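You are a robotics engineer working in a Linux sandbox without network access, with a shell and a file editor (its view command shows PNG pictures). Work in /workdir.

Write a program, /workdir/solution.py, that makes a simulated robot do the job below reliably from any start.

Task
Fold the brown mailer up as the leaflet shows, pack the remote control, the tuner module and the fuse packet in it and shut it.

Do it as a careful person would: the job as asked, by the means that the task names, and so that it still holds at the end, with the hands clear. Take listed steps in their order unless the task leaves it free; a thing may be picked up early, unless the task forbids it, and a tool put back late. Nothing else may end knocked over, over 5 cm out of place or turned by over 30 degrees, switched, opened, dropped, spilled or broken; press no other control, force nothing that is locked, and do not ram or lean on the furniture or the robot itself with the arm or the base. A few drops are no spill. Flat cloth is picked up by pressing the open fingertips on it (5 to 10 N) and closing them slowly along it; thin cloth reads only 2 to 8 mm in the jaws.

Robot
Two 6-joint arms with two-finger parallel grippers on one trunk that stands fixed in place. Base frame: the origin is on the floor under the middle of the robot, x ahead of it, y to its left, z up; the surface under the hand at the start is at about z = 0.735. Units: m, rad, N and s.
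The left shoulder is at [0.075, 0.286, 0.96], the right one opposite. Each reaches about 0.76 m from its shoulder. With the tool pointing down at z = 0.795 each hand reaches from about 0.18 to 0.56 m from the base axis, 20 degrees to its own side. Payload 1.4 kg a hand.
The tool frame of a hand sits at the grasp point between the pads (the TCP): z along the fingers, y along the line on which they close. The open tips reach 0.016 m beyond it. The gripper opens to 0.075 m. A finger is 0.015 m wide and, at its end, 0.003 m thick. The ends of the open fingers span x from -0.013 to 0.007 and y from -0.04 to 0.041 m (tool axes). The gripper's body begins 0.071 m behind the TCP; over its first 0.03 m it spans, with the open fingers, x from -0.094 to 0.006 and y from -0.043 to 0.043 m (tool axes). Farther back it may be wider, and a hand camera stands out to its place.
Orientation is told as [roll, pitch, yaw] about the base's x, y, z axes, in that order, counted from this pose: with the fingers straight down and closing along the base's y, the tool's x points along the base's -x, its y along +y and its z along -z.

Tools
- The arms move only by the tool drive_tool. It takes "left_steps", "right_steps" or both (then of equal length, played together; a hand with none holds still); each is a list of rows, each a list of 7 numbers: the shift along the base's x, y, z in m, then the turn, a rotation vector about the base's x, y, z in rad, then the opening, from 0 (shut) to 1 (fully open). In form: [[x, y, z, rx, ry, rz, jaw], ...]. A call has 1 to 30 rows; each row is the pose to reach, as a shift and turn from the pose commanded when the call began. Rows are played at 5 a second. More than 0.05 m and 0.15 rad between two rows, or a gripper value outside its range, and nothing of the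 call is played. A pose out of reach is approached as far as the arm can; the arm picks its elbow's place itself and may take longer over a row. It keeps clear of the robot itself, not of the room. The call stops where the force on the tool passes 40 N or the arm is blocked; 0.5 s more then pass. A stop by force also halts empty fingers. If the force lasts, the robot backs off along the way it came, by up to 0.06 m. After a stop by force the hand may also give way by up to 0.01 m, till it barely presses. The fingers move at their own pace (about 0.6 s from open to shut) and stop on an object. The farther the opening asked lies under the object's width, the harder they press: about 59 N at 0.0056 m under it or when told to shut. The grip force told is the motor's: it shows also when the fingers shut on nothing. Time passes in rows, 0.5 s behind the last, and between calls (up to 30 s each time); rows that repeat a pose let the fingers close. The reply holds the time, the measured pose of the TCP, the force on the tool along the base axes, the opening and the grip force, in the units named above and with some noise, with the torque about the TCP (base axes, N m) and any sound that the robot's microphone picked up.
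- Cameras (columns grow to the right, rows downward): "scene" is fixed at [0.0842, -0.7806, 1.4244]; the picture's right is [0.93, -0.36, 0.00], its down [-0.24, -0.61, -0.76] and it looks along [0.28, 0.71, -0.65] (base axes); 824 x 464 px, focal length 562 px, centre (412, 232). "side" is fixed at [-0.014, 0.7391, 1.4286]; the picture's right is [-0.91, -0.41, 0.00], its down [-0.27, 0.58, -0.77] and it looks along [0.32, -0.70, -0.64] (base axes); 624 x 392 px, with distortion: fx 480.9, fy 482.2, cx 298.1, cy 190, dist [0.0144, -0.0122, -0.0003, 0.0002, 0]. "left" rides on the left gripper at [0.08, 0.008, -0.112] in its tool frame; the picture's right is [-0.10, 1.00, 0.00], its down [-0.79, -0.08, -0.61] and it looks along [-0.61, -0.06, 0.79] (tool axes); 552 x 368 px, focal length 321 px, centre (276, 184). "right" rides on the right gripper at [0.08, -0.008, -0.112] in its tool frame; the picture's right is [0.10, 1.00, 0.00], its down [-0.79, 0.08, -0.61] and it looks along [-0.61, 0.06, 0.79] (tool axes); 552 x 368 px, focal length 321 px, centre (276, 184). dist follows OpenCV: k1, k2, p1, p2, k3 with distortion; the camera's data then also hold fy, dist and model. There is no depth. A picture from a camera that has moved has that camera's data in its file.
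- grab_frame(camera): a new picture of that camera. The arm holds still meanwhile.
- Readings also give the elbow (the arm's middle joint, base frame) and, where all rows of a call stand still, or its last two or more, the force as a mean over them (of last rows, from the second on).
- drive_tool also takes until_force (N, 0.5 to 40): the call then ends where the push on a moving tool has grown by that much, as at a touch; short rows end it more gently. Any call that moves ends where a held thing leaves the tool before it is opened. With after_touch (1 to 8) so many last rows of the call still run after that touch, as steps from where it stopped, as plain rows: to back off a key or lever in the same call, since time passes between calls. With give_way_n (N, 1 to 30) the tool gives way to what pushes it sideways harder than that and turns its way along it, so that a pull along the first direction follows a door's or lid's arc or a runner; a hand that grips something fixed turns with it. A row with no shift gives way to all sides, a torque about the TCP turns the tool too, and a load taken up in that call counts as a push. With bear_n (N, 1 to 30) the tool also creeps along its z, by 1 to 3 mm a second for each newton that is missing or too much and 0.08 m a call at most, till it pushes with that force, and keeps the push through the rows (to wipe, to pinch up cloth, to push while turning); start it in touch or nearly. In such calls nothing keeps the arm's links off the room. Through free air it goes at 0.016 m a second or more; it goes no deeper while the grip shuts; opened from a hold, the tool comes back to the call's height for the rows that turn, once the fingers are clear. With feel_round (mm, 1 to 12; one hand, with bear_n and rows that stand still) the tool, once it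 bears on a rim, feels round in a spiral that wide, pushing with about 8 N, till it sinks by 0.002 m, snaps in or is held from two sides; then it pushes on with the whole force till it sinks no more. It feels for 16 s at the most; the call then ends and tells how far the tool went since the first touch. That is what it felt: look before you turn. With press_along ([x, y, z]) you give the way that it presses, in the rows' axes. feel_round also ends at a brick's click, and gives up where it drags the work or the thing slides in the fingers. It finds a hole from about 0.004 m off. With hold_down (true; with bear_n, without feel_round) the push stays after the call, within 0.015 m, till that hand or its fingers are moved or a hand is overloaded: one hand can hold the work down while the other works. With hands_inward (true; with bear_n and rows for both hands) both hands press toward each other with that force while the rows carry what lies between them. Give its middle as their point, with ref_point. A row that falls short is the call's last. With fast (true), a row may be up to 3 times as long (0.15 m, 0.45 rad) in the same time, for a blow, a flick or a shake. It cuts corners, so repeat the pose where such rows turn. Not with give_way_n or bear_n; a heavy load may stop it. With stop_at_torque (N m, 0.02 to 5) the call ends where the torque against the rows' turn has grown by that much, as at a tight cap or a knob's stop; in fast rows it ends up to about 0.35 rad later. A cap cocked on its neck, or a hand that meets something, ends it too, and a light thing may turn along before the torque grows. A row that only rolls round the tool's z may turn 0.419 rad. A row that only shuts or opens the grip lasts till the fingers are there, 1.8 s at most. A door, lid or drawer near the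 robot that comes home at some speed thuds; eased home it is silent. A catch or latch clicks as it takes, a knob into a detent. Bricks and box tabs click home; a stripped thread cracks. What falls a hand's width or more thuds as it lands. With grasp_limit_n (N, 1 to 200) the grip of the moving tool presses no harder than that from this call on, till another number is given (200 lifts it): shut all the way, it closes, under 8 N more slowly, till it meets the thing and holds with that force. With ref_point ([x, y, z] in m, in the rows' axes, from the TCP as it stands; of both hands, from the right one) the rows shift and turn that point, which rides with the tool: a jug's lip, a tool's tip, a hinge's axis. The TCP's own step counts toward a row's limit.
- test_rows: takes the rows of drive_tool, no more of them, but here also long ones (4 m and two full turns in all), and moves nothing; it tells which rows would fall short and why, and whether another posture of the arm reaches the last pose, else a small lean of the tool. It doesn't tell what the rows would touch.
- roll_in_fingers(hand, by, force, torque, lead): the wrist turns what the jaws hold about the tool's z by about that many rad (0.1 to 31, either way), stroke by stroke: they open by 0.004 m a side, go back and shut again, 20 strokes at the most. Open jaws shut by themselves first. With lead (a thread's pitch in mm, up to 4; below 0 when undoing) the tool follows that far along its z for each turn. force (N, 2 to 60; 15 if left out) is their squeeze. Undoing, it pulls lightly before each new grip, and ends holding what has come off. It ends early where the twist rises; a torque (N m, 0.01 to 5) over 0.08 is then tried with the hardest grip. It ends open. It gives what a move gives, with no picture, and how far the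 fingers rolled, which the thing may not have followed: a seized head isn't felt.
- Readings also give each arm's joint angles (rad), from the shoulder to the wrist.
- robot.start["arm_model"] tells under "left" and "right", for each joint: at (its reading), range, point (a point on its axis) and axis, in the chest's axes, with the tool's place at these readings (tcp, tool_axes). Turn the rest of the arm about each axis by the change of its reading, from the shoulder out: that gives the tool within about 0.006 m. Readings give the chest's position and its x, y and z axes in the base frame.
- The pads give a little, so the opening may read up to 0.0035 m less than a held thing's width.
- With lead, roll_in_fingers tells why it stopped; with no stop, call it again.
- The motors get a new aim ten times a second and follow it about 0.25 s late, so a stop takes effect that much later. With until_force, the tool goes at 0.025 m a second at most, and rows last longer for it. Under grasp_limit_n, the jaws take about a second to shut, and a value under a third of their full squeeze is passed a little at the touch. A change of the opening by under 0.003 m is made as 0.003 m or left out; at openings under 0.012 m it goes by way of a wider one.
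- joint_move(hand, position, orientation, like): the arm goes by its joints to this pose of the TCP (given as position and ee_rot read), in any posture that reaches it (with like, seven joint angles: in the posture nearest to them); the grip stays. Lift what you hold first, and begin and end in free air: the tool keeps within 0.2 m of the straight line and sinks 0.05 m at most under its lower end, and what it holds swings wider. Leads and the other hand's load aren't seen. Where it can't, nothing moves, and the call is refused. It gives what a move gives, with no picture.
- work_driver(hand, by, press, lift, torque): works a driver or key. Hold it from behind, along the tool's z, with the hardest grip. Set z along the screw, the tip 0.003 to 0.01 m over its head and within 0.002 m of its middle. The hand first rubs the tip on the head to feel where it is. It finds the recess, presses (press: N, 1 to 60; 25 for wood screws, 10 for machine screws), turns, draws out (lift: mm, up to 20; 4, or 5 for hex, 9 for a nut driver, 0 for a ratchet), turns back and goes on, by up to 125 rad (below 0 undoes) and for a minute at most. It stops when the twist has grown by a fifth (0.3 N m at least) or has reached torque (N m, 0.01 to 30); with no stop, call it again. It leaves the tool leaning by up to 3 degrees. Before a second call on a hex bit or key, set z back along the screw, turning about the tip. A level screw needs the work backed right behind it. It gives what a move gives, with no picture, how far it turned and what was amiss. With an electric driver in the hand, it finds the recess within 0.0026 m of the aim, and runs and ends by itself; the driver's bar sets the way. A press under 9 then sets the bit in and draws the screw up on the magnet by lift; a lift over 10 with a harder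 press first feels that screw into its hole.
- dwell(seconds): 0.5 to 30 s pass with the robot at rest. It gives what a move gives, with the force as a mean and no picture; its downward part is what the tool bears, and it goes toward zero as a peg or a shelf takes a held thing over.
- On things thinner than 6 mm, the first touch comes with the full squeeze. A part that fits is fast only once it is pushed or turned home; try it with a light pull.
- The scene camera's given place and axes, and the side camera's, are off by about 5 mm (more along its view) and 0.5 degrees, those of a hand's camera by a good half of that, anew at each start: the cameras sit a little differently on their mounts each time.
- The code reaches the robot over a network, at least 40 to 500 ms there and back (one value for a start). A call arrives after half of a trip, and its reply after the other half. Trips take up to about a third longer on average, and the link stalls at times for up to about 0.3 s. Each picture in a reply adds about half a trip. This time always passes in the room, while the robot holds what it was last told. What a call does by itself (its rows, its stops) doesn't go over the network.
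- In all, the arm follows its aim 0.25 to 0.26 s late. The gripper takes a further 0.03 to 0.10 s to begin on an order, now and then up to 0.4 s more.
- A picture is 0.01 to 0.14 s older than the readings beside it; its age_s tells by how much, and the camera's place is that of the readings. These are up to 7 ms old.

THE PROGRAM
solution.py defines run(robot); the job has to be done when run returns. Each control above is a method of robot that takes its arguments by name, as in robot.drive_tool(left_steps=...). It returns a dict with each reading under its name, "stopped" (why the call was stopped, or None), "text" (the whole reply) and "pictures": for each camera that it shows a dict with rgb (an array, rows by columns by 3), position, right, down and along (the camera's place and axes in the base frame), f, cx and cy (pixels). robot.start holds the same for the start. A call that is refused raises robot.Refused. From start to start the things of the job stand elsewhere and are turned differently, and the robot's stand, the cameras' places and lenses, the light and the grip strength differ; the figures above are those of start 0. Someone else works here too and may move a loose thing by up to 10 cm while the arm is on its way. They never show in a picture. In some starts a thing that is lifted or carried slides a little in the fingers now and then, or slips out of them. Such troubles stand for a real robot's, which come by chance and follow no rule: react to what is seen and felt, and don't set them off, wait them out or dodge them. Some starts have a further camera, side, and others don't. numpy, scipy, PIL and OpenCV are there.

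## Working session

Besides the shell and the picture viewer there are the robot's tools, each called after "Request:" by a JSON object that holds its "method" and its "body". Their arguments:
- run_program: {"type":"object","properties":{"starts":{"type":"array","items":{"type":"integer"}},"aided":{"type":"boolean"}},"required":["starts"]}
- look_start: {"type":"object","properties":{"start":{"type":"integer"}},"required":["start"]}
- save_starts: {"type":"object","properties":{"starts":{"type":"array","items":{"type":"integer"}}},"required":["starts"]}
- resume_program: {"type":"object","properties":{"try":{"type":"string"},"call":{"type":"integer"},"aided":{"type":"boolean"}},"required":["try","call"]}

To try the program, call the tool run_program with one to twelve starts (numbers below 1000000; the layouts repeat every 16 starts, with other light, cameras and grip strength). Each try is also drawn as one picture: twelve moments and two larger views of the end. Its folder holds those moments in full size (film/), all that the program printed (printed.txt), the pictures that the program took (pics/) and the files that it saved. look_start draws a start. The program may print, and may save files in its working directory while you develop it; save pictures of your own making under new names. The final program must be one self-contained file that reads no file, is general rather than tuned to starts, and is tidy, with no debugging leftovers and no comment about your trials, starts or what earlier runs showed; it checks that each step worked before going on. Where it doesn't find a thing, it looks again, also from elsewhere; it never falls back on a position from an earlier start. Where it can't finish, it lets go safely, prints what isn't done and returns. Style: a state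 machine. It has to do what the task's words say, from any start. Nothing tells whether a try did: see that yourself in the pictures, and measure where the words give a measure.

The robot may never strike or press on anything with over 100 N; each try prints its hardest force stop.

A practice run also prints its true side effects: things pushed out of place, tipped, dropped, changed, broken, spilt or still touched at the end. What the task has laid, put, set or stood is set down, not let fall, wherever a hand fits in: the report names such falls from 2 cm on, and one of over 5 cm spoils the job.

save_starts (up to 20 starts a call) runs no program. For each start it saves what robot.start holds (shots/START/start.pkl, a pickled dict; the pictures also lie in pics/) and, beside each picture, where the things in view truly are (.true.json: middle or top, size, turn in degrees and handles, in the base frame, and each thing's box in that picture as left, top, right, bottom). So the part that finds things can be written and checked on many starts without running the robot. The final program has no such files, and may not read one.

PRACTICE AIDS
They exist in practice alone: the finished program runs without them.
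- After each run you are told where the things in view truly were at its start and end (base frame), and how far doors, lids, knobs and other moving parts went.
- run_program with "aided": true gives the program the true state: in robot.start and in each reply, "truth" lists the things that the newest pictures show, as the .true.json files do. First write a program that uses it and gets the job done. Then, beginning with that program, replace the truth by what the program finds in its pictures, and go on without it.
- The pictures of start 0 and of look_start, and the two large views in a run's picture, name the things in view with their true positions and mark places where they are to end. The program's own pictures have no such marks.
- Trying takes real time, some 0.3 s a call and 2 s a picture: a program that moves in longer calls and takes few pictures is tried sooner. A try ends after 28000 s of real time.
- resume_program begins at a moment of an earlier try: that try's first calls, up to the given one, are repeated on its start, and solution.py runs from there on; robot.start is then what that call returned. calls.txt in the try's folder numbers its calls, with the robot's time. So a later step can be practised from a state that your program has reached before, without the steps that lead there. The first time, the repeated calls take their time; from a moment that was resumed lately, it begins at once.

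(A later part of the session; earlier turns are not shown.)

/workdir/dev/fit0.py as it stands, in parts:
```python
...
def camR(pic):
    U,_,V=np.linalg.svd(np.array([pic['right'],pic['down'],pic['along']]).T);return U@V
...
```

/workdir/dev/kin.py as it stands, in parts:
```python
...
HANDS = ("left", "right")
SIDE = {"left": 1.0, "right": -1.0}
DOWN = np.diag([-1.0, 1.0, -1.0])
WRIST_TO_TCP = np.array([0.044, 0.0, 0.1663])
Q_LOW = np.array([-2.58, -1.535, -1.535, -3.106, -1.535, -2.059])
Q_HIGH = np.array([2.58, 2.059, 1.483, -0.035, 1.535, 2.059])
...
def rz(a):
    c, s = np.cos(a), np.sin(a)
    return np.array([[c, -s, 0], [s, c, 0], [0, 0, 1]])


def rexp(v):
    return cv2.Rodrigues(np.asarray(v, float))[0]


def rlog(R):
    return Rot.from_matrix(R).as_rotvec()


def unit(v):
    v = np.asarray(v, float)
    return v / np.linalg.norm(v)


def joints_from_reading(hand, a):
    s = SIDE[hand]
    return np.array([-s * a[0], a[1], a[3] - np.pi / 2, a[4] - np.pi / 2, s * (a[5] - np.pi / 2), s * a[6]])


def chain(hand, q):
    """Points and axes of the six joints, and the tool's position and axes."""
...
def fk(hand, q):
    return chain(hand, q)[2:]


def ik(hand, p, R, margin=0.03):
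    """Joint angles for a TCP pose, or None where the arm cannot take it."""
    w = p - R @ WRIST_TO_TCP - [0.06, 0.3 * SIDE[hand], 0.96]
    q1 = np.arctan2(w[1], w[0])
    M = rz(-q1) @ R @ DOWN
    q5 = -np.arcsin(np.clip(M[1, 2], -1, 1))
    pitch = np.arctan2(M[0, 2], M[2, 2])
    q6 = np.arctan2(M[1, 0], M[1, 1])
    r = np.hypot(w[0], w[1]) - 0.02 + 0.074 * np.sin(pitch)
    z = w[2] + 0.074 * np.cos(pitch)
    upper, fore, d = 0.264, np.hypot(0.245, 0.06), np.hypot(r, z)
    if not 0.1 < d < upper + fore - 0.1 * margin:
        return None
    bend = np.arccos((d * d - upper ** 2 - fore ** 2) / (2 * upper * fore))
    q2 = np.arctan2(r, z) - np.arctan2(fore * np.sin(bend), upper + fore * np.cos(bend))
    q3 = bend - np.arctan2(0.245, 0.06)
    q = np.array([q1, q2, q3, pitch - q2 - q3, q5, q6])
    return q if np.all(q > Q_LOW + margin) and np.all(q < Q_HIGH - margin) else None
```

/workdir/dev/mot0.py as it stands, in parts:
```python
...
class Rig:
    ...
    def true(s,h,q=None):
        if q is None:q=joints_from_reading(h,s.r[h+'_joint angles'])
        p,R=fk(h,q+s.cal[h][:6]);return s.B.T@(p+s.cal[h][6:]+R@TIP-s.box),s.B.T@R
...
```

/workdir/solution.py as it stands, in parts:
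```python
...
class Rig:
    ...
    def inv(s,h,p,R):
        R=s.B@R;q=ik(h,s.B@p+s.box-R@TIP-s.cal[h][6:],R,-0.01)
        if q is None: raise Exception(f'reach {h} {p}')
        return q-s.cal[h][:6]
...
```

```bash
cd /workdir/dev && python3 - <<'E'
from fit0 import *
import json,glob
out=pickle.load(open('fit1.pkl','rb'))
o=[o for o in out if o['s']==0 and o['h']=='left' and 'scene' in o['l']][0];l=o['l'];pic=l['pic']
p,R=fk('left',joints_from_reading('left',l['r']['left_joint angles']));c=R.T@(pic['position']-p);Rc=R.T@camR(pic);print(c,Rc)
def ray(u,v): return Rc@[(u-276)/321.3,(v-184)/321.3,1]
for n,a,b,s in [('tipL in',(445,70),(1609,51),-1),('tipL out',(436,70),(1602,52),-1),('kneeL',(372,158),(1568,145),-1),('shoulderL',(120,383),(1400,360),-1),('baseL out',(83,440),(1383,422),-1),('baseL in',(251,432),(1563,414),-1),('padL',(288,374),(1574,353),-1),('tipR in',(850,35),(1609,51),1),('kneeR',(932,115),(1648,135),1),('shR',(1150,283),(1790,315),1),('baseR',(1228,393),(1820,417),1)]:
    d1=ray(a[0]/2.4,a[1]/2.4+120);d2=ray((b[0]-1325)/2.4+150,b[1]/2.4+120)
    t=np.linalg.lstsq(np.c_[d1,-d2],[0,s*.0375,0])[0];print(n,((c+t[1]*d2)*1e3).round(1))
# inner plane of the left-image finger
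for a in[(445,70),(452,75),(462,115),(464,250),(460,400),(457,530),(288,374),(390,532)]:
    d=ray(a[0]/2.4,a[1]/2.4+120);print(((c+d*(-.0375-.001-c[1])/d[1])*1e3).round(1),end=' ')
pic=l['scene'];q=joints_from_reading('right',l['r']['right_joint angles']);p,R=fk('right',q+np.array([3,-10,2,-18,-29,-37])*1e-3);p=p+[-.0066,.0017,-.0063]
C=R.T@(pic['position']-p);Rc=R.T@camR(pic);print()
for n,a,y in[('tip',(356,858),.039),('tip',(385,855),.039),('',(450,795),.039),('',(520,740),.039),('',(600,700),.039),('',(668,682),.039),('',(672,660),.06),('top',(360,690),.06),('camlow',(77,566),0),('caml',(8,500),-.008),('camtop',(50,452),-.016),('stalk',(385,440),0),('blockR',(630,540),.03),('blockR',(630,590),.03),('cylL',(378,400),0),('cylR',(562,400),0),('J5 end',(795,240),0),('J5 low',(600,350),0),('J5 low',(770,325),0),('J5 top',(770,100),0)]:
    d=Rc@[(a[0]/3.5+320-pic['cx'])/pic['f'],(a[1]/3.5+10-pic['cy'])/pic['f'],1];y=-y if 'cam' not in n else y
    print(n,((C+d*(y-C[1])/d[1])*1e3).round(0),end=' ')
print()
for s in(0,16,8,24,10,42,5,101,11,1003,2,5010):
    th={}
    for f in glob.glob(f'../shots/{s}/pics/*.true.json'):
        for t in json.load(open(f))['things']: th[t['name']]=t
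    st=pickle.load(open(f'../shots/{s}/start.pkl','rb'))
    print(s,[(th[n]['centre'],th[n]['yaw']) for n in('brown mailer','remote control')],st['pictures']['scene']['position'],st['left_position'])
E
```

```text
[ 0.08   0.008 -0.111] [[-0.104 -0.785 -0.611]
 [ 0.995 -0.081 -0.064]
 [ 0.001 -0.614  0.789]]
tipL in [ 8.6 -3.1 12.6]
tipL out [ 9.3 -4.3 11.3]
kneeL [  7.8  -9.2 -14. ]
shoulderL [ 11.2 -25.2 -56.4]
baseL out [ 10.7 -25.4 -64. ]
baseL in [ 10.8  -6.1 -64.4]
padL [ 10.1  -5.5 -56.2]
tipR in [ 8.6 -3.1 12.7]
kneeR [  9.8   3.6 -15.9]
shR [  7.2  19.6 -50.4]
baseR [  7.1  20.5 -64.1]
[ 11.6 -38.5   7.2] [  8.9 -38.5   9.7] [  0.9 -38.5   8.4] [-15.6 -38.5 -10.9] [-30.  -38.5 -32.7] [-41.4 -38.5 -49.4] [ 16.3 -38.5 -61. ] [-17.5 -38.5 -61.3] 
tip [  3. -39.  -1.] tip [ -7. -39.   1.]  [-30. -39. -19.]  [-54. -39. -36.]  [-82. -39. -46.]  [-106.  -39.  -47.]  [-94. -60. -74.] top [ 10. -60. -88.] camlow [  80.    0. -109.] caml [ 100.   -8. -141.] camtop [  87.  -16. -159.] stalk [ -19.    0. -134.] blockR [ -91.  -30. -101.] blockR [-93. -30. -81.] cylL [ -17.    0. -148.] cylR [ -78.    0. -137.] J5 end [-154.    0. -179.] J5 low [ -90.    0. -153.] J5 low [-150.    0. -151.] J5 top [-138.    0. -225.] 
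0 [([0.317, -0.02, 0.747], -90.0), ([0.418, 0.393, 0.754], 67.0)] [ 0.084 -0.781  1.424] [0.2628, 0.0761, 0.987]
16 [([0.317, -0.02, 0.747], -90.0), ([0.418, 0.393, 0.754], 67.0)] [0.135 1.089 1.631] [0.3247, 0.0862, 0.9575]
8 [([0.36, 0.005, 0.747], -90.0), ([0.419, 0.387, 0.754], -159.0)] [0.215 0.838 1.379] [0.2557, 0.0988, 1.0113]
24 [([0.36, 0.005, 0.747], -90.0), ([0.419, 0.387, 0.754], -159.0)] [0.257 0.706 1.568] [0.3229, 0.0765, 0.9587]
10 [([0.461, -0.034, 0.747], -90.0), ([0.477, 0.343, 0.754], 27.0)] [ 0.448 -0.886  1.398] [0.2833, 0.4196, 0.9551]
42 [([0.461, -0.034, 0.747], -90.0), ([0.477, 0.343, 0.754], 27.0)] [0.143 0.696 1.525] [0.2717, 0.0498, 0.9822]
5 [([0.417, -0.02, 0.747], -90.0), ([0.424, 0.367, 0.754], -68.0)] [0.126 1.03  1.602] [0.3165, 0.1124, 0.9569]
101 [([0.417, -0.02, 0.747], -90.0), ([0.424, 0.367, 0.754], -68.0)] [0.247 0.668 1.535] [0.265, 0.0566, 0.9591]
11 [([0.361, -0.005, 0.747], -89.0), ([0.348, 0.371, 0.754], 121.0)] [ 0.04  -0.573  1.691] [0.2871, 0.4226, 0.9551]
1003 [([0.361, -0.005, 0.747], -89.0), ([0.348, 0.371, 0.754], 121.0)] [0.115 0.933 1.754] [0.3265, 0.0848, 0.9576]
2 [([0.41, -0.087, 0.747], -89.0), ([0.469, 0.34, 0.754], -163.0)] [0.034 0.655 1.468] [0.2724, 0.0299, 0.9585]
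5010 [([0.41, -0.087, 0.747], -89.0), ([0.469, 0.34, 0.754], -163.0)] [0.114 0.98  1.698] [0.2699, 0.0396, 0.9583]
```

```bash
cd /workdir
cd dev && cat >> kin.py <<'E'


def gravity_torque(points, axes, R):
    """Torque of the arm's own weight about each joint."""
    links = ((1.47, (points[1] + points[2]) / 2), (0.98, (points[2] + points[3]) / 2),
             (0.47, 0.3 * points[3] + 0.7 * points[4]), (0.9, points[4] + 0.06 * R[:, 2]))
    torque = np.zeros(6)
    for j in range(1, 5):
        lever = sum(m * (c - points[j]) for m, c in links[j - 1:])
        torque[j] = 9.81 * (lever[0] * axes[j, 1] - lever[1] * axes[j, 0])
    return torque


def tool(z, x):
    """Tool axes with the fingers along z and the camera's side toward x."""
    z = unit(z)
    x = unit(np.asarray(x, float) - z * np.dot(x, z))
    return np.array([x, np.cross(z, x), z]).T
E
cat > vis.py <<'E'


# ---------------------------------------------------------------- pictures of the flat blank
from scipy.ndimage import gaussian_filter1d
from scipy.optimize import least_squares

BOARD_Z = 0.746
CARD = 0.003
OUTLINE = 1e-3 * np.array([
    (-127, 11), (-127, 95), (-124, 95), (-124, 121), (-109, 146), (-62, 146), (-59, 143), (-59, 98), (-57, 98),
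    (-57, 169), (-52.7, 169), (-52.7, 176), (-50, 244), (-39, 244), (-38, 247), (-20, 247), (-19, 244), (19, 244),
    (20, 247), (38, 247), (39, 244), (50, 244), (52.7, 176), (52.7, 169), (57, 169), (57, 98), (59, 98), (59, 143),
    (62, 146), (109, 146), (124, 121), (124, 95), (127, 95), (129, 88), (131.5, 102), (138, 115), (155, 135),
    (176, 149), (207, 149), (230, 87), (237, 87), (237, 83), (283, 83), (295, 78), (301, 65), (301, 0)])
FINGER = 1e-3 * np.array([(8, 0, 15), (-6, 0, 15), (8, 2, 15), (-6, 2, 15), (10, 23, -53), (10, 23, -75),
                          (10, 0, -75), (-60, 0, -75), (-60, 23, -75)])
PALM = 1e-3 * np.array([(x, y, z) for x in (12, -94) for y in (-62, 62) for z in (-64, -100)])
SEEN_TIP = np.array([0.0055, 0.0380, 0.0150])


class View:
    """A picture with its camera; for a hand's camera also the pixels that the gripper hides."""

    def __init__(self, picture):
        self.rgb = picture["rgb"]
        self.C = np.array(picture["position"], float)
        u, _, v = np.linalg.svd(np.array([picture["right"], picture["down"], picture["along"]], float).T)
        self.R = u @ v
        self.f = np.array([picture["f"], picture.get("fy", picture["f"])], float)
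        self.c = np.array([picture["cx"], picture["cy"]], float) - 0.5
        self.dist = np.array(picture.get("dist", np.zeros(5)), float)
        self.smooth = cv2.GaussianBlur(self.rgb.astype(np.float32), (0, 0), 0.7)
        self.brown = self.smooth[..., 0] - self.smooth[..., 2]
        self.free = np.ones(self.rgb.shape[:2], np.float32)

    def project(self, P):
        X = (P - self.C) @ self.R
        xy = X[..., :2] / np.maximum(X[..., 2:], 1e-3)
        r2 = np.minimum((xy ** 2).sum(-1, keepdims=True), 1.5)
        return xy * (1 + self.dist[0] * r2 + self.dist[1] * r2 ** 2) * self.f + self.c

    def ray(self, uv):
        xy = (np.asarray(uv, float) - self.c) / self.f
        return np.concatenate([xy, np.ones_like(xy[..., :1])], -1) @ self.R.T

    @staticmethod
    def sample(image, uv):
        return cv2.remap(image, np.clip(uv, -1e4, 1e4).astype(np.float32), None, cv2.INTER_LINEAR)

    def hide(self, points, margin):
        hull = cv2.convexHull(np.clip(self.project(points), -5e3, 5e3).round().astype(np.int32))
        cv2.fillConvexPoly(self.free, hull, 0)
        cv2.polylines(self.free, [hull], True, 0, 2 * margin)

    def hide_gripper(self, p, R, gap, margin):
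        for s in (1, -1):
            self.hide(((FINGER + [0, gap / 2, 0]) * [1, s, 1]) @ R.T + p, margin)
        self.hide(PALM @ R.T + p, margin)


def outline_points():
    """Points along the flat blank's rim with their outward normals, without the narrow cuts."""
    points, normals = [], []
    for s in (1, -1):
        rim = OUTLINE * [1, s]
        for a, b in zip(rim[:-1], rim[1:]):
            length, t = np.linalg.norm(b - a), unit(b - a)
            for u in np.arange(0.003, length - 0.002, 0.004):
                p = a + t * u
                if not (0.056 < abs(p[0]) < 0.0605 and abs(p[1]) < 0.152):
                    points.append([p[0], p[1], CARD])
                    normals.append([-s * t[1], s * t[0], 0])
    return np.array(points), np.array(normals)


RIM, RIM_NORMAL = outline_points()


def place(pose):
    """Origin and axes of the mailer's frame for a pose (x, y, yaw)."""
    return np.array([pose[0], pose[1], BOARD_Z]), rz(pose[2])


def search_blank(views, centre, reach, yaws):
    """Best pose of the flat blank within reach of centre, and how much of its rim shows there."""
    cell, half = 0.003, 112
    n = half + int(reach / cell)
    gx, gy = np.meshgrid(*[c + cell * np.arange(-n, n + 1) for c in centre], indexing="ij")
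    ground = np.stack([gx, gy, np.full_like(gx, BOARD_Z + CARD)], -1)
    contrast = 0
    for view in views:
        uv = view.project(ground)
        free = (view.sample(view.free, uv) > 0.99).astype(np.float32)
        tint = view.sample(view.brown / (view.smooth[..., 0] + 60), uv)
        around = cv2.GaussianBlur(tint * free, (0, 0), 4) / (cv2.GaussianBlur(free, (0, 0), 4) + 1e-4)
        contrast = contrast + np.tanh((tint - around) / 0.06) * free
    best = (-1, None)
    for yaw in yaws:
        rim = np.vstack([OUTLINE, OUTLINE[::-1] * [1, -1]]) @ rz(yaw)[:2, :2].T
        shape = np.zeros((2 * half + 1,) * 2, np.float32)
        cv2.fillPoly(shape, [((rim[:, ::-1] / cell + half) * 16).round().astype(np.int32)], 1, shift=4)
        shape -= cv2.GaussianBlur(shape, (0, 0), 3)
        score = cv2.matchTemplate(contrast, shape / np.abs(shape).sum(), cv2.TM_CCORR)
        i, j = np.unravel_index(score.argmax(), score.shape)
        if score[i, j] > best[0]:
            best = (score[i, j], np.array([gx[i + half, 0], gy[0, j + half], yaw]))
    return best[1], best[0]


def fit_camera(view, pose, reaches, loose=(0.03, 0.1)):
    """Moves the view's camera till the flat blank's rim fits; gives the fit's information matrix or None."""
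    origin, B = place(pose)
    P, N = RIM @ B.T + origin, RIM_NORMAL @ B.T
    prior, moved = np.diag(np.repeat(loose, 3) ** -2.0), np.zeros(6)
    for reach in reaches:
        uv = view.project(P)
        n = (view.project(P + 1e-4 * np.cross(N, [0, 0, 1])) - uv)[:, ::-1] * [1, -1]
        n /= np.linalg.norm(n, axis=1, keepdims=True) + 1e-12
        n *= np.sign(((view.project(P + 1e-4 * N) - uv) * n).sum(1, keepdims=True))
        s = np.arange(-reach - 1, reach + 1.01, 0.25)
        line = uv[:, None] + n[:, None] * s[:, None]
        free = view.sample(view.free, line) > 0.99
        free = cv2.erode(free.astype(np.uint8), np.ones((1, 13), np.uint8))
        drop = -4 * gaussian_filter1d(view.sample(view.brown, line), 2.5, axis=1, order=1) * free
        k = (drop * np.exp(-0.3 * (s / reach) ** 2)).argmax(1)
        strength, shown = drop[np.arange(len(k)), k], free[:, len(s) // 2] > 0
        if shown.sum() < 40:
            return None
        ok = shown & (np.abs(s[k]) < reach) & (strength > max(2.0, 0.4 * np.percentile(strength[shown], 75)))
        shifts = [np.broadcast_to(e, P.shape) for e in np.eye(3)] + [np.cross(e, P - view.C) for e in np.eye(3)]
        J = np.array([((view.project(P - 1e-5 * d) - uv) * n).sum(1) * 1e5 for d in shifts]).T[ok]
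        miss, step, scale = s[k][ok], np.zeros(6), max(reach / 5, 0.5)
        for spread in (3, 2, 1, 1):
            w = 1 / (1 + ((miss - J @ step) / (spread * scale)) ** 2) / (2.5 * scale) ** 2
            info = J.T @ (J * w[:, None]) + prior
            step = np.linalg.solve(info, J.T @ (w * miss) - prior @ moved)
        moved += step
        view.C, view.R = view.C + step[:3], rexp(step[3:]) @ view.R
    good = (np.abs(miss - J @ step) < 1.0).sum()
    return info if good > max(60, 0.4 * shown.sum()) else None


def find_tips(views, mount_p, mount_R):
    """Where a hand's camera sits in its tool frame, from the open fingertips in several of its pictures."""
    card = np.max([v.brown / np.percentile(v.brown, 90) for v in views], axis=0)
    dark = cv2.morphologyEx((card < 0.5).astype(np.uint8), cv2.MORPH_OPEN, np.ones((2, 2), np.uint8), anchor=(0, 0))
    view, rows, aims = views[0], [], []
    for s in (1, -1):
        tip = SEEN_TIP * [1, s, 1]
        X = (np.array([tip, tip + [-0.006, 0.002 * s, -0.02]]) - mount_p) @ mount_R
        near, root = X[:, :2] / X[:, 2:] * view.f + view.c
        t = unit(near - root)
        a, b = np.meshgrid(np.arange(-45, 30, 0.25), np.arange(-35, 35.1, 0.5), indexing="ij")
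        uv = near + a[..., None] * t + b[..., None] * [t[1], -t[0]]
        patch = View.sample(card, uv)
        labels = cv2.connectedComponents((patch < 0.55 * np.median(patch[-120:])).astype(np.uint8))[1]
        counts = np.bincount(labels[0], minlength=2)[1:]
        finger = labels == counts.argmax() + 1
        end = np.nonzero(finger.any(1))[0]
        if counts.max() == 0 or not 60 < end[-1] < len(patch) - 8:
            return None
        apex = uv[end[-1] - 6][finger[end[-1] - 6]].mean(0) + 1.5 * t
        d = unit(mount_R @ np.append((apex - view.c) / view.f, 1))
        rows.append(np.eye(3) - np.outer(d, d))
        aims.append(rows[-1] @ tip)
    found = np.linalg.lstsq(np.vstack(rows), np.concatenate(aims), rcond=None)[0]
    return found if np.linalg.norm(found - mount_p) < 0.014 else None
E
sed -i '/^    dark = cv2.morph/d' vis.py
cat > tv.py <<'E'
exec(open('kin.py').read()+open('vis.py').read())
import pickle,json,glob,time
np.set_printoptions(precision=1,suppress=True,linewidth=170)
for s in [*range(16),16,24,42,101,1003,5010]:
    st=pickle.load(open(f'../shots/{s}/start.pkl','rb'));th={}
    for f in glob.glob(f'../shots/{s}/pics/*.true.json'):
        for t in json.load(open(f))['things']: th[t['name']]=t
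    t0=time.time();v=View(st['pictures']['scene']);pose,sc=search_blank([v],(.4,0),.25,np.radians(np.arange(-24,25,3)))
    C=v.C;i=fit_camera(v,pose,(6,4,3,2,2),(.006,.01))
    print(s,(pose[:2]-th['brown mailer']['centre'][:2])*1e3,round(np.degrees(pose[2])),round(sc,2),i is not None,round(time.time()-t0,2),end=' | ')
print()
for s in(0,8):
    L=[l for l in pickle.load(open(f'../runs/003_start{s}/log.pkl','rb')) if 'pic' in l]
    for h in HANDS:
        S=[l for l in L if l['h']==h and l['r'][h+'_finger_gap']>.03]
        V=[View(l['pic']) for l in S];r=S[0]['r'];p=np.array(r[h+'_position']);R=Rot.from_euler('xyz',r[h+'_ee_rot']).as_matrix()@DOWN;m=R.T@(V[0].C-p)
        print(s,h,m*1e3,[(find_tips(V[i:i+3],m,R.T@V[0].R)-m)*1e3 for i in(0,3,6)])
E
python3 tv.py
```

```text
0 [ 5. 11.] 0 0.4 True 0.08 | 1 [  0. -15.] 0 0.29 True 0.08 | 2 [-4.  6.] 0 0.48 True 0.07 | 3 [ 2. 11.] 0 0.36 True 0.07 | 4 [ 2. 20.] 0 0.47 True 0.07 | 5 [13.  5.] 0 0.47 True 0.07 | 6 [-12.   0.] 0 0.54 True 0.08 | 7 [-3. -5.] 0 0.57 True 0.08 | 8 [-8. 10.] 0 0.55 True 0.08 | 9 [-2. -7.] 0 0.45 True 0.08 | 10 [-1. 16.] 0 0.46 True 0.08 | 11 [-12. -10.] 0 0.38 True 0.08 | 12 [ -3. -13.] 0 0.49 True 0.07 | 13 [ 0. -1.] 0 0.37 True 0.07 | 14 [-6.  7.] 0 0.44 True 0.07 | 15 [ 6. -7.] 0 0.44 True 0.07 | 16 [11. -1.] 0 0.51 True 0.07 | 24 [7. 1.] 0 0.46 True 0.07 | 42 [-7. 13.] 0 0.52 True 0.07 | 101 [-5.  5.] 0 0.47 True 0.07 | 1003 [ 0. -1.] 0 0.47 True 0.07 | 5010 [17.  9.] 0 0.41 True 0.07 | 
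0 left [  79.7    9.3 -111.3] [array([-2.9,  1.7,  3.3]), array([-2.8,  1.6,  3.1]), array([-2.9,  1.7,  3.3])]
0 right [  79.9   -8.9 -112.8] [array([-0.6,  1.2,  2.1]), array([-0.8,  1.4,  2.7]), array([-0.7,  1.4,  2.4])]
8 left [  79.9    8.1 -111.4] [array([ 2.2,  1.5, -1.1]), array([ 2. ,  1.4, -0.9]), array([ 2. ,  1.4, -0.7])]Traceback (most recent call last):
  File "/workdir/dev/tv.py", line 17, in <module>
    print(s,h,m*1e3,[(find_tips(V[i:i+3],m,R.T@V[0].R)-m)*1e3 for i in(0,3,6)])
                      ~~~~~~~~~~~~~~~~~~~~~~~~~~~~~~~~^~
TypeError: unsupported operand type(s) for -: 'NoneType' and 'float'
```

```bash
cd /workdir/dev && sed -i 's/SEEN_TIP = .*/SEEN_TIP = np.array([0.0055, 0.0380, 0.0125])/' vis.py && sed -i 's/^for s in \[\*range(16).*/for s in []:/; s/(find_tips(V\[i:i+3\],m,R.T@V\[0\].R)-m)\*1e3/(lambda x:None if x is None else (x-m)*1e3)(find_tips(V[i:i+3],m,R.T@V[0].R))/' tv.py && python3 tv.py && python3 - <<'E'
exec(open('kin.py').read()+open('vis.py').read())
import pickle
np.set_printoptions(precision=1,suppress=True,linewidth=170)
for s in (0,1,2,3,8,24,42):
    r=pickle.load(open(f'../shots/{s}/start.pkl','rb'))
    for h in HANDS:
        v=View(r['pictures'][h]);p=np.array(r[h+'_position']);R=Rot.from_euler('xyz',r[h+'_ee_rot']).as_matrix()@DOWN
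        print(R.T@(v.C-p)*1e3,np.degrees(rlog(R.T@v.R)),end=' ')
    print()
E
```

```text
0 left [  79.7    9.3 -111.3] [array([-2.9,  1.7,  0.9]), array([-2.8,  1.6,  0.6]), array([-3. ,  1.7,  0.8])]
0 right [  79.9   -8.9 -112.8] [array([-0.7,  1.2, -0.3]), array([-0.7,  1.4, -0.1]), array([-0.5,  1.3, -0.3])]
8 left [  79.9    8.1 -111.4] [array([ 2. ,  1.5, -3.3]), array([ 1.9,  1.4, -3.4]), array([ 1.9,  1.4, -3.1])]
8 right [  81.    -6.7 -112.7] [array([-5.9,  1.9,  5.6]), None, array([-6. ,  2. ,  5.7])]
[  80.7    8.1 -111.2] [-28.5 -31.4  91.7] [  80.9   -8.4 -112.6] [-30.6 -27.7  81.1] 
[  79.5    7.7 -111.3] [-28.3 -31.3  91.7] [  79.5   -7.3 -112.6] [-30.5 -27.7  81.1] 
[  80.1    7.5 -111.1] [-28.5 -31.4  91.7] [  80.1   -8.8 -112.4] [-30.7 -27.7  81. ] 
[  80.     7.2 -111.3] [-28.4 -31.5  91.8] [  79.6   -8.9 -112.6] [-30.5 -27.8  81.1] 
[  80.3    8.1 -111.4] [-28.4 -31.3  91.7] [  81.2   -7.2 -112.3] [-30.5 -27.8  81.1] 
[  80.2    8.4 -111. ] [-28.5 -31.3  91.9] [  80.3   -6.8 -112.3] [-30.6 -27.8  81.2] 
[  80.4    8.2 -111. ] [-28.4 -31.4  91.8] [  81.    -7.2 -113. ] [-30.5 -27.6  81. ] 
```

```bash
cd /workdir/dev && cat > arm.py <<'E'


# ---------------------------------------------------------------- the arms
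STIFFNESS = np.array([80.0, 80.0, 80.0, 10.0, 10.0, 10.0])
PLAY = np.array([0.007, 0.010, 0.010, 0.022, 0.020, 0.021])
PLAY_PER_LOAD = np.array([0, 0.0021, 0.0021, 0, 0, 0])
BACKLASH = 0.0022
TIP = np.array([0.0, 0.0, 0.015])
ERROR_SPREAD = np.array([0.008, 0.012, 0.012, 0.06, 0.04, 0.04, 0.03, 0.03, 0.012] + [0.004] * 3 + [0.005] * 3)


class Trouble(Exception):
    """A step cannot go on as planned."""


class Way:
    """A waypoint of the fingertips in the mailer's frame; axes and opening carry over where left out."""

    def __init__(self, p=None, R=None, gap=None, force=(0, 0, 0), speed=0.12, swing=False, rows=1):
        self.p, self.R, self.gap, self.force = p, R, gap, np.array(force, float)
        self.speed, self.swing, self.rows = speed, swing, rows


class Arm:
    """One arm: the errors of its readings, and the commands that bring the fingertips where they are wanted."""

    def __init__(self, hand, start):
        self.hand, self.side = hand, SIDE[hand]
        self.errors, self.sights, self.mount_seen = np.zeros(15), [], None
        self.read(start)
        self.restart(self.q)
        self.gap = self.gap_read
        p, R = fk(hand, self.q)
        view = View(start["pictures"][hand])
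        self.mount_p, self.mount_R = R.T @ (view.C - p), R.T @ view.R

    def read(self, reply):
        self.q = joints_from_reading(self.hand, reply[self.hand + "_joint angles"])
        self.gap_read = reply[self.hand + "_finger_gap"]
        self.force_read = np.array(reply[self.hand + "_contact_force"])

    def restart(self, q):
        self.command, self.aim, self.heading, self.force = q, q, np.zeros(6), np.zeros(3)

    def tcp(self, q, errors=None):
        errors = self.errors if errors is None else errors
        p, R = fk(self.hand, q + errors[:6])
        return p + errors[6:9], R

    def tip(self, q=None):
        p, R = self.tcp(self.q - BACKLASH * self.heading if q is None else q)
        return p + R @ TIP, R

    def solve(self, p, R, margin=0.03):
        q = ik(self.hand, p - R @ TIP - self.errors[6:9], R)
        if q is None:
            return None
        q = q - self.errors[:6]
        return q if np.all(q > Q_LOW + margin) and np.all(q < Q_HIGH - margin) else None

    def camera(self, q, errors):
        p, R = self.tcp(q, errors)
        return p + R @ (self.mount_p + errors[9:12]), R @ rexp(errors[12:]) @ self.mount_R

    def learn(self, view, info):
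        """Refits the errors of the readings with one more measured place of the hand's camera."""
        spread = np.linalg.inv(info) + np.diag(np.repeat([0.0012, 0.004], 3) ** 2)
        self.sights.append((view.q, view.C, view.R, np.linalg.cholesky(np.linalg.inv(spread)).T))
        self.refit()

    def refit(self):
        def misses(errors):
            out = [errors / ERROR_SPREAD]
            if self.mount_seen is not None:
                out.append((self.mount_p + errors[9:12] - self.mount_seen) / 0.0007)
            for q, C, R, weight in self.sights:
                C_model, R_model = self.camera(q, errors)
                out.append(weight @ np.append(C_model - C, rlog(R_model @ R.T)))
            return np.concatenate(out)

        self.errors = least_squares(misses, self.errors, x_scale=ERROR_SPREAD, loss="soft_l1", f_scale=2.5,
                                    max_nfev=8).x

    def lead(self, q, force):
        """The command that brings the soft, rubbing joints to q while the fingertips push with force."""
        self.heading = np.clip(self.heading + (q - self.aim) / 0.002, -1, 1)
        self.aim, self.force = q, force
        points, axes, p, R = chain(self.hand, q + self.errors[:6])
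        push = np.cross(p + R @ TIP - points, force)
        push = (push * axes).sum(1)
        play = PLAY + BACKLASH + PLAY_PER_LOAD * np.abs(push - gravity_torque(points, axes, R))
        command = np.clip(q + play * self.heading + push / STIFFNESS, Q_LOW + 0.012, Q_HIGH - 0.012)
        return command


class Rig:
    """Both arms and the cameras, worked in the frame of the mailer."""

    def __init__(self, robot):
        self.robot = robot
        self.arms = {hand: Arm(hand, robot.start) for hand in HANDS}
        self.pose = np.array([0.38, 0.0, 0.0])
        self.fixed = {}
        self.heard = ""

    def take(self, reply):
        for arm in self.arms.values():
            arm.read(reply)
        self.heard += reply["text"]
        return reply

    def resync(self, hand, lift=0.0):
        """Gives the arm a known command again, at the place where it stands."""
        arm = self.arms[hand]
        p, R = fk(hand, np.clip(arm.q, Q_LOW + 0.06, Q_HIGH - 0.06))
        p = p + [0, 0, lift]
        self.take(self.robot.joint_move(hand=hand, position=p.tolist(),
                                        orientation=Rot.from_matrix(R @ DOWN).as_euler("xyz").tolist()))
        arm.restart(ik(hand, p, R))

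    def at(self, hand, aimed=False):
        """Place and axes of a hand's fingertips in the mailer's frame, as read or as last aimed."""
        arm, (origin, B) = self.arms[hand], place(self.pose)
        p, R = arm.tip(arm.aim if aimed else None)
        return B.T @ (p - origin), B.T @ R

    def reaches(self, hand, p, R, margin=0.06):
        origin, B = place(self.pose)
        return self.arms[hand].solve(B @ p + origin, B @ R, margin) is not None

    def stretch(self, arm, way, state):
        """The straight piece from state to a waypoint: its rows needed, its sampler and its end."""
        origin, B = place(self.pose)
        q0, force0, gap0 = state
        p0, R0 = arm.tip(q0)
        p1 = p0 if way.p is None else B @ way.p + origin
        R1 = R0 if way.R is None else B @ way.R
        force1, gap1, turn = B @ way.force, gap0 if way.gap is None else way.gap, rlog(R1 @ R0.T)

        def joints(u):
            q = arm.solve(p0 + u * (p1 - p0), rexp(u * turn) @ R0, -0.1)
            if q is None:
                raise Trouble(f"the {arm.hand} hand does not reach")
            return q

        q1 = joints(1)

        def sampler(u):
            return q0 + u * (q1 - q0) if way.swing else joints(u), force0 + u * (force1 - force0), gap0 + u * (gap1 - gap0)

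        rows = max(way.rows, 5 * np.linalg.norm(p1 - p0) / way.speed, np.linalg.norm(turn) / 0.135)
        return int(np.ceil(rows)), sampler, (q1, force1, gap1)

    def move(self, ways, **options):
        """Takes the hands through their waypoints, which they pass together."""
        arms = [self.arms[hand] for hand in ways]
        states = {arm: (arm.aim, arm.force, arm.gap) for arm in arms}
        samples = []
        for k in range(max(map(len, ways.values()))):
            pieces = [self.stretch(arm, (ways[arm.hand][k:] or [Way(force=rz(-self.pose[2]) @ states[arm][1])])[0],
                                   states[arm]) for arm in arms]
            n = max(piece[0] for piece in pieces)
            samples += [[piece[1]((i + 1) / n) for piece in pieces] for i in range(n)]
            states = {arm: piece[2] for arm, piece in zip(arms, pieces)}
        rows, last = [], [arm.command for arm in arms]
        for sample in samples:
            commands = [arm.lead(q, force) for arm, (q, force, _) in zip(arms, sample)]
            n = 1 + int(max(row_size(arm.hand, a, b) for arm, a, b in zip(arms, last, commands)))
            rows += [[(a + (b - a) * (i + 1) / n, s[2]) for a, b, s in zip(last, commands, sample)] for i in range(n)]
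            last = commands
        for first in range(0, len(rows), 30):
            steps = {}
            for j, arm in enumerate(arms):
                p0, R0 = fk(arm.hand, arm.command)
                steps[arm.hand + "_steps"] = []
                for row in rows[first:first + 30]:
                    arm.command, arm.gap = row[j]
                    p, R = fk(arm.hand, arm.command)
                    steps[arm.hand + "_steps"].append([*(p - p0).tolist(), *rlog(R @ R0.T).tolist(),
                                                       float(np.clip(arm.gap / 0.075, 0, 1))])
            reply = self.take(self.robot.drive_tool(**steps, **options))
            if reply["stopped"] or "out of reach" in reply["text"]:
                for arm in arms:
                    arm.restart(arm.q)
                raise Trouble("a move was cut short")

    def look(self, camera):
        view = View(self.robot.grab_frame(camera=camera)["pictures"][camera])
        if camera in self.arms:
            arm = self.arms[camera]
            view.q = arm.q - BACKLASH * arm.heading
            view.C, view.R = arm.camera(view.q, arm.errors)
            view.hide_gripper(*arm.tcp(view.q), arm.gap_read, 24 if arm.mount_seen is None else 8)
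        elif camera in self.fixed:
            view.C, view.R = self.fixed[camera]
        return view

    def calibrate(self):
        views = [View(p) for name, p in self.robot.start["pictures"].items() if name not in HANDS]
        self.pose, score = search_blank(views[:1], (0.4, 0), 0.25, np.radians(np.arange(-24, 25, 3)))
        for hand in HANDS:
            self.resync(hand)
        seen = {hand: [] for hand in HANDS}
        back = np.array([0.36 - self.pose[0], -self.pose[1], 0]) * 0.6
        for p, z, x in (((0.0, 0.14, 0.17), (0.1, -0.15, -1), (-1, 0.7, 0)),
                        ((-0.02, 0.10, 0.11), (0.0, -0.8, -1), (-1, 0, 0)),
                        ((0.08, 0.11, 0.11), (0.5, -0.5, -1), (-0.4, 1, 0)),
                        ((0.03, 0.15, 0.12), (-0.05, -0.2, -1), (0.3, 1, 0))):
            ways = {}
            for hand in HANDS:
                m = np.array([1, SIDE[hand], 1])
                ways[hand] = [Way(p * m + back, tool(z * m, x * m), 0.075, speed=0.22, swing=True)]
            self.move(ways)
            for hand, arm in self.arms.items():
                view = self.look(hand)
                seen[hand].append(view)
                if len(arm.sights) < 2:
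                    found, _ = search_blank([view], self.pose[:2], 0.08, self.pose[2] + np.radians(np.arange(-9, 10, 3)))
                    (o1, B1), (o0, B0) = place(found), place(self.pose)
                    view.C, view.R = B0 @ B1.T @ (view.C - o1) + o0, B0 @ B1.T @ view.R
                info = fit_camera(view, self.pose, (24, 16, 10, 6, 4, 3, 2, 2))
                if info is not None:
                    arm.learn(view, info)
        for hand, arm in self.arms.items():
            arm.mount_seen = find_tips(seen[hand], arm.mount_p, arm.mount_R)
            arm.refit()


def row_size(hand, a, b):
    """The step between two commands, as a share of the longest row allowed."""
    (p0, R0), (p1, R1) = fk(hand, a), fk(hand, b)
    return max(np.linalg.norm(p1 - p0) / 0.048, np.linalg.norm(rlog(R1 @ R0.T)) / 0.146)
E
python3 - <<'E'
s=open('kin.py').read()
s=s.replace('def ik(hand, p, R, margin=0.03):','def ik(hand, p, R):').replace("or None where the arm cannot take it","or None where the arm is too short for it").replace("upper + fore - 0.1 * margin","upper + fore - 0.002")
s=s.replace("""    q = np.array([q1, q2, q3, pitch - q2 - q3, q5, q6])
    return q if np.all(q > Q_LOW + margin) and np.all(q < Q_HIGH - margin) else None""","    return np.array([q1, q2, q3, pitch - q2 - q3, q5, q6])")
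s=s.replace("Q_LOW = np.array([-2.58, -1.535, -1.535,","Q_LOW = np.array([-2.58, -1.535, -1.15,")
s=s.replace("    return Rot.from_matrix(R).as_rotvec()","""    v = np.array([R[2, 1] - R[1, 2], R[0, 2] - R[2, 0], R[1, 0] - R[0, 1]]) / 2
    sine = np.linalg.norm(v)
    return v * np.arctan2(sine, (np.trace(R) - 1) / 2) / sine if sine > 1e-12 else v""")
open('kin.py','w').write(s)
E
cat > dbg.py <<'E'


import pickle,time
class Spy:
    """Development wrapper: logs every call with the truth."""
    def __init__(s,robot):
        s._r=robot;s.start=robot.start;s.Refused=robot.Refused;s.f=open('log.txt','w');s.p=open('log.pkl','wb');s.T={};s.t0=time.time();s.t=0;s._see(robot.start)
        pickle.dump(('start',{},robot.start),s.p)
    def _see(s,r):
        s.fresh={t['name'].replace('brown mailer ',''):t for t in r.get('truth',[])};s.T.update(s.fresh);s.t=r.get('t',s.t)
    def __getattr__(s,n):
        def f(**k):
            r=getattr(s._r,n)(**k);s._see(r);pickle.dump((n,k,r),s.p);s.p.flush()
            if n not in('grab_frame','test_rows'):
                ex=[l for l in r['text'].split('\n') if not l.startswith(('t:','left_','right_','chest')) and 'allow a turn' not in l]
                if ex or r['stopped']: s.say('!',r['stopped'],ex)
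            return r
        return f
    def say(s,*a): print('%.0f'%s.t,*a,file=s.f,flush=True)
    def dump(s,tag,x): pickle.dump(('note',tag,x),s.p);s.p.flush()
    def angles(s): return ' '.join(''.join(w[0] for w in k.split())+'=%.0f'%t['now'] for k,t in s.fresh.items() if abs(t.get('now',0))>.6)
def mm(v): return '('+','.join('%.0f'%(x*1e3) for x in v)+')'
def note(g,h,tag):
    b=g.robot.T.get('brown mailer',{'centre':[0,0,0],'yaw':-90,'tilt':0})
    g.robot.say(tag,mm(g.at(h,True)[0]),mm(g.at(h)[0]),'F',mm(g.arms[h].force_read/1e3),mm(b['centre']),'%.0f'%(b['yaw']+90),g.robot.angles())
E
cat > exp3.py <<'E'
def run(robot):
    r=Spy(robot);g=Rig(r);L,R_='left','right'
    c0=np.array(r.T['brown mailer']['centre']);var={(360,5):0,(361,-5):1,(367,-20):2,(361,-2):3,(417,-20):4,(412,-28):5}[tuple((c0[:2]*1e3).round().astype(int))]
    g.calibrate()
    for h,a in g.arms.items(): r.say(h,len(a.sights),mm(a.errors),a.mount_seen is not None)
    r.say('real',time.time()-r.t0)
    def go(h,tag,*w):
        try: g.move({h:list(w)})
        except Trouble as e: r.say('trouble',e)
        if tag: note(g,h,tag)
    def scoop(tag,edge,d,tilt,gap,press,lift,xs,roll=0,depth=.028):
        edge=np.array([*edge,0.]);d=np.array([*d,0.]);z=d*np.sin(np.radians(tilt))+[0,0,-np.cos(np.radians(tilt))];R=rexp(d*roll)@tool(z,xs)
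        y=R[:,1]*np.sign(R[2,1]+1e-9);o=y*gap/2
        go(R_,None,Way(edge-d*.015+o+[0,0,.025],R,gap,speed=.2,swing=True),Way(edge-d*.015+o,force=[0,0,-press],speed=.06),Way(force=[0,0,-press]))
        if lift:
            go(R_,tag+' push',Way(edge+o,force=d*lift+[0,0,-press],speed=.04),Way(force=d*lift))
            go(R_,tag+' lift',Way(edge+o+d*.001+[0,0,.010],force=d*lift+[0,0,1],speed=.03))
            go(R_,tag+' more',Way(edge+o+d*.012+[0,0,.033],force=d*lift*.8+[0,0,-lift*.3],speed=.04))
        else:
            go(R_,tag+' in',Way(edge+o+d*depth,force=d*press+[0,0,-press],speed=.05))
            go(R_,tag+' up',Way(edge+o+d*depth+[0,0,.015]))
        go(R_,tag+' off',Way(edge+o-d*.025+[0,0,.02]))
    RH=tool([0,-.5,-1],[0,1,0])
    def hold(p): g.move({L:[Way([*p,.03],RH,.06,speed=.2,swing=True),Way([*p,.003],speed=.06),Way(force=[0,0,-10],rows=2)],R_:[Way([0,-.25,.1],speed=.2)]});note(g,L,'hold')
    def arc(h,d,r,a,off=.003): a=np.radians(a);d=np.array([*d,0.]);return np.array([*h,.0015])+(-d*np.cos(a)+[0,0,np.sin(a)])*r+(-d*np.sin(a)-[0,0,np.cos(a)])*off
    X=[-1,0,0];Y=(0,1)
    hold((0,.06))
    if var==0:
        scoop('side closed55',(0,-.244),Y,55,0,3,0,X)
        scoop('ear closed55',(-.087,-.146),Y,55,0,3,0,X)
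        scoop('ear closed55 roll',(.087,-.146),Y,55,0,3,0,X,.2)
    if var==1:
        scoop('side open65',(0,-.244),Y,65,.04,3,0,X)
        scoop('ear open65',(-.087,-.146),Y,65,.04,3,0,X)
        scoop('ear open65 roll',(.087,-.146),Y,65,.04,3,0,X,.2)
    if var==2:
        scoop('side open35',(0,-.244),Y,35,.06,4,0,X)
        scoop('ear open35',(-.087,-.146),Y,35,.06,4,0,X)
        scoop('ear open35 lift',(.087,-.146),Y,35,.06,3,4,X)
    if var==3:
        scoop('side vert',(0,-.244),Y,0,0,2,6,X)
        scoop('ear vert',(-.087,-.146),Y,0,0,2,6,X)
        scoop('ear vert-15',(.087,-.146),Y,-10,0,2,6,X)
    if var==4:
        scoop('side open50 hard',(0,-.244),Y,50,.05,8,0,X)
        scoop('ear open50 hard',(-.087,-.146),Y,50,.05,8,0,X)
        scoop('ear open50 light',(.087,-.146),Y,50,.05,1,0,X)
    if var==5:
        scoop('side closed25 lift',(0,-.244),Y,25,0,2,6,X)
        scoop('ear closed25 lift',(-.087,-.146),Y,25,0,2,6,X)
        scoop('ear closed25 hard',(.087,-.146),Y,25,0,8,0,X)
    r.say('real',time.time()-r.t0)
E
cat kin.py vis.py arm.py dbg.py exp3.py > ../solution.py
cat > fake.py <<'E'
import sys,os,pickle,json,glob,numpy as np
sys.path.insert(0,'/workdir');os.makedirs('/tmp/fake',exist_ok=True);os.chdir('/tmp/fake')
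import solution as S
S.Arm.learn=lambda *a:None
class R:
    Refused=KeyError
    def __init__(s,n):
        s.start=pickle.load(open(f'/workdir/shots/{n}/start.pkl','rb'));s.t=0
        s.start['truth']=sum([json.load(open(f))['things'] for f in glob.glob(f'/workdir/shots/{n}/pics/*.true.json')],[])
    def __getattr__(s,n):
        def f(**k):
            s.t+=(.3 if n in('grab_frame','test_rows') else .8)+.2*len(k.get('left_steps',k.get('right_steps',[])));return s.start
        return f
for n in sys.argv[1:]:
    r=R(n);S.run(r);print(n,'ok',round(r.t),[l for l in open('log.txt') if 'trouble' in l])
E
python3 fake.py 8 11 12 13 5 7
```

```text
8 ok 39 []
11 ok 40 []
12 ok 41 []
13 ok 43 []
5 ok 40 []
7 ok 42 []
```

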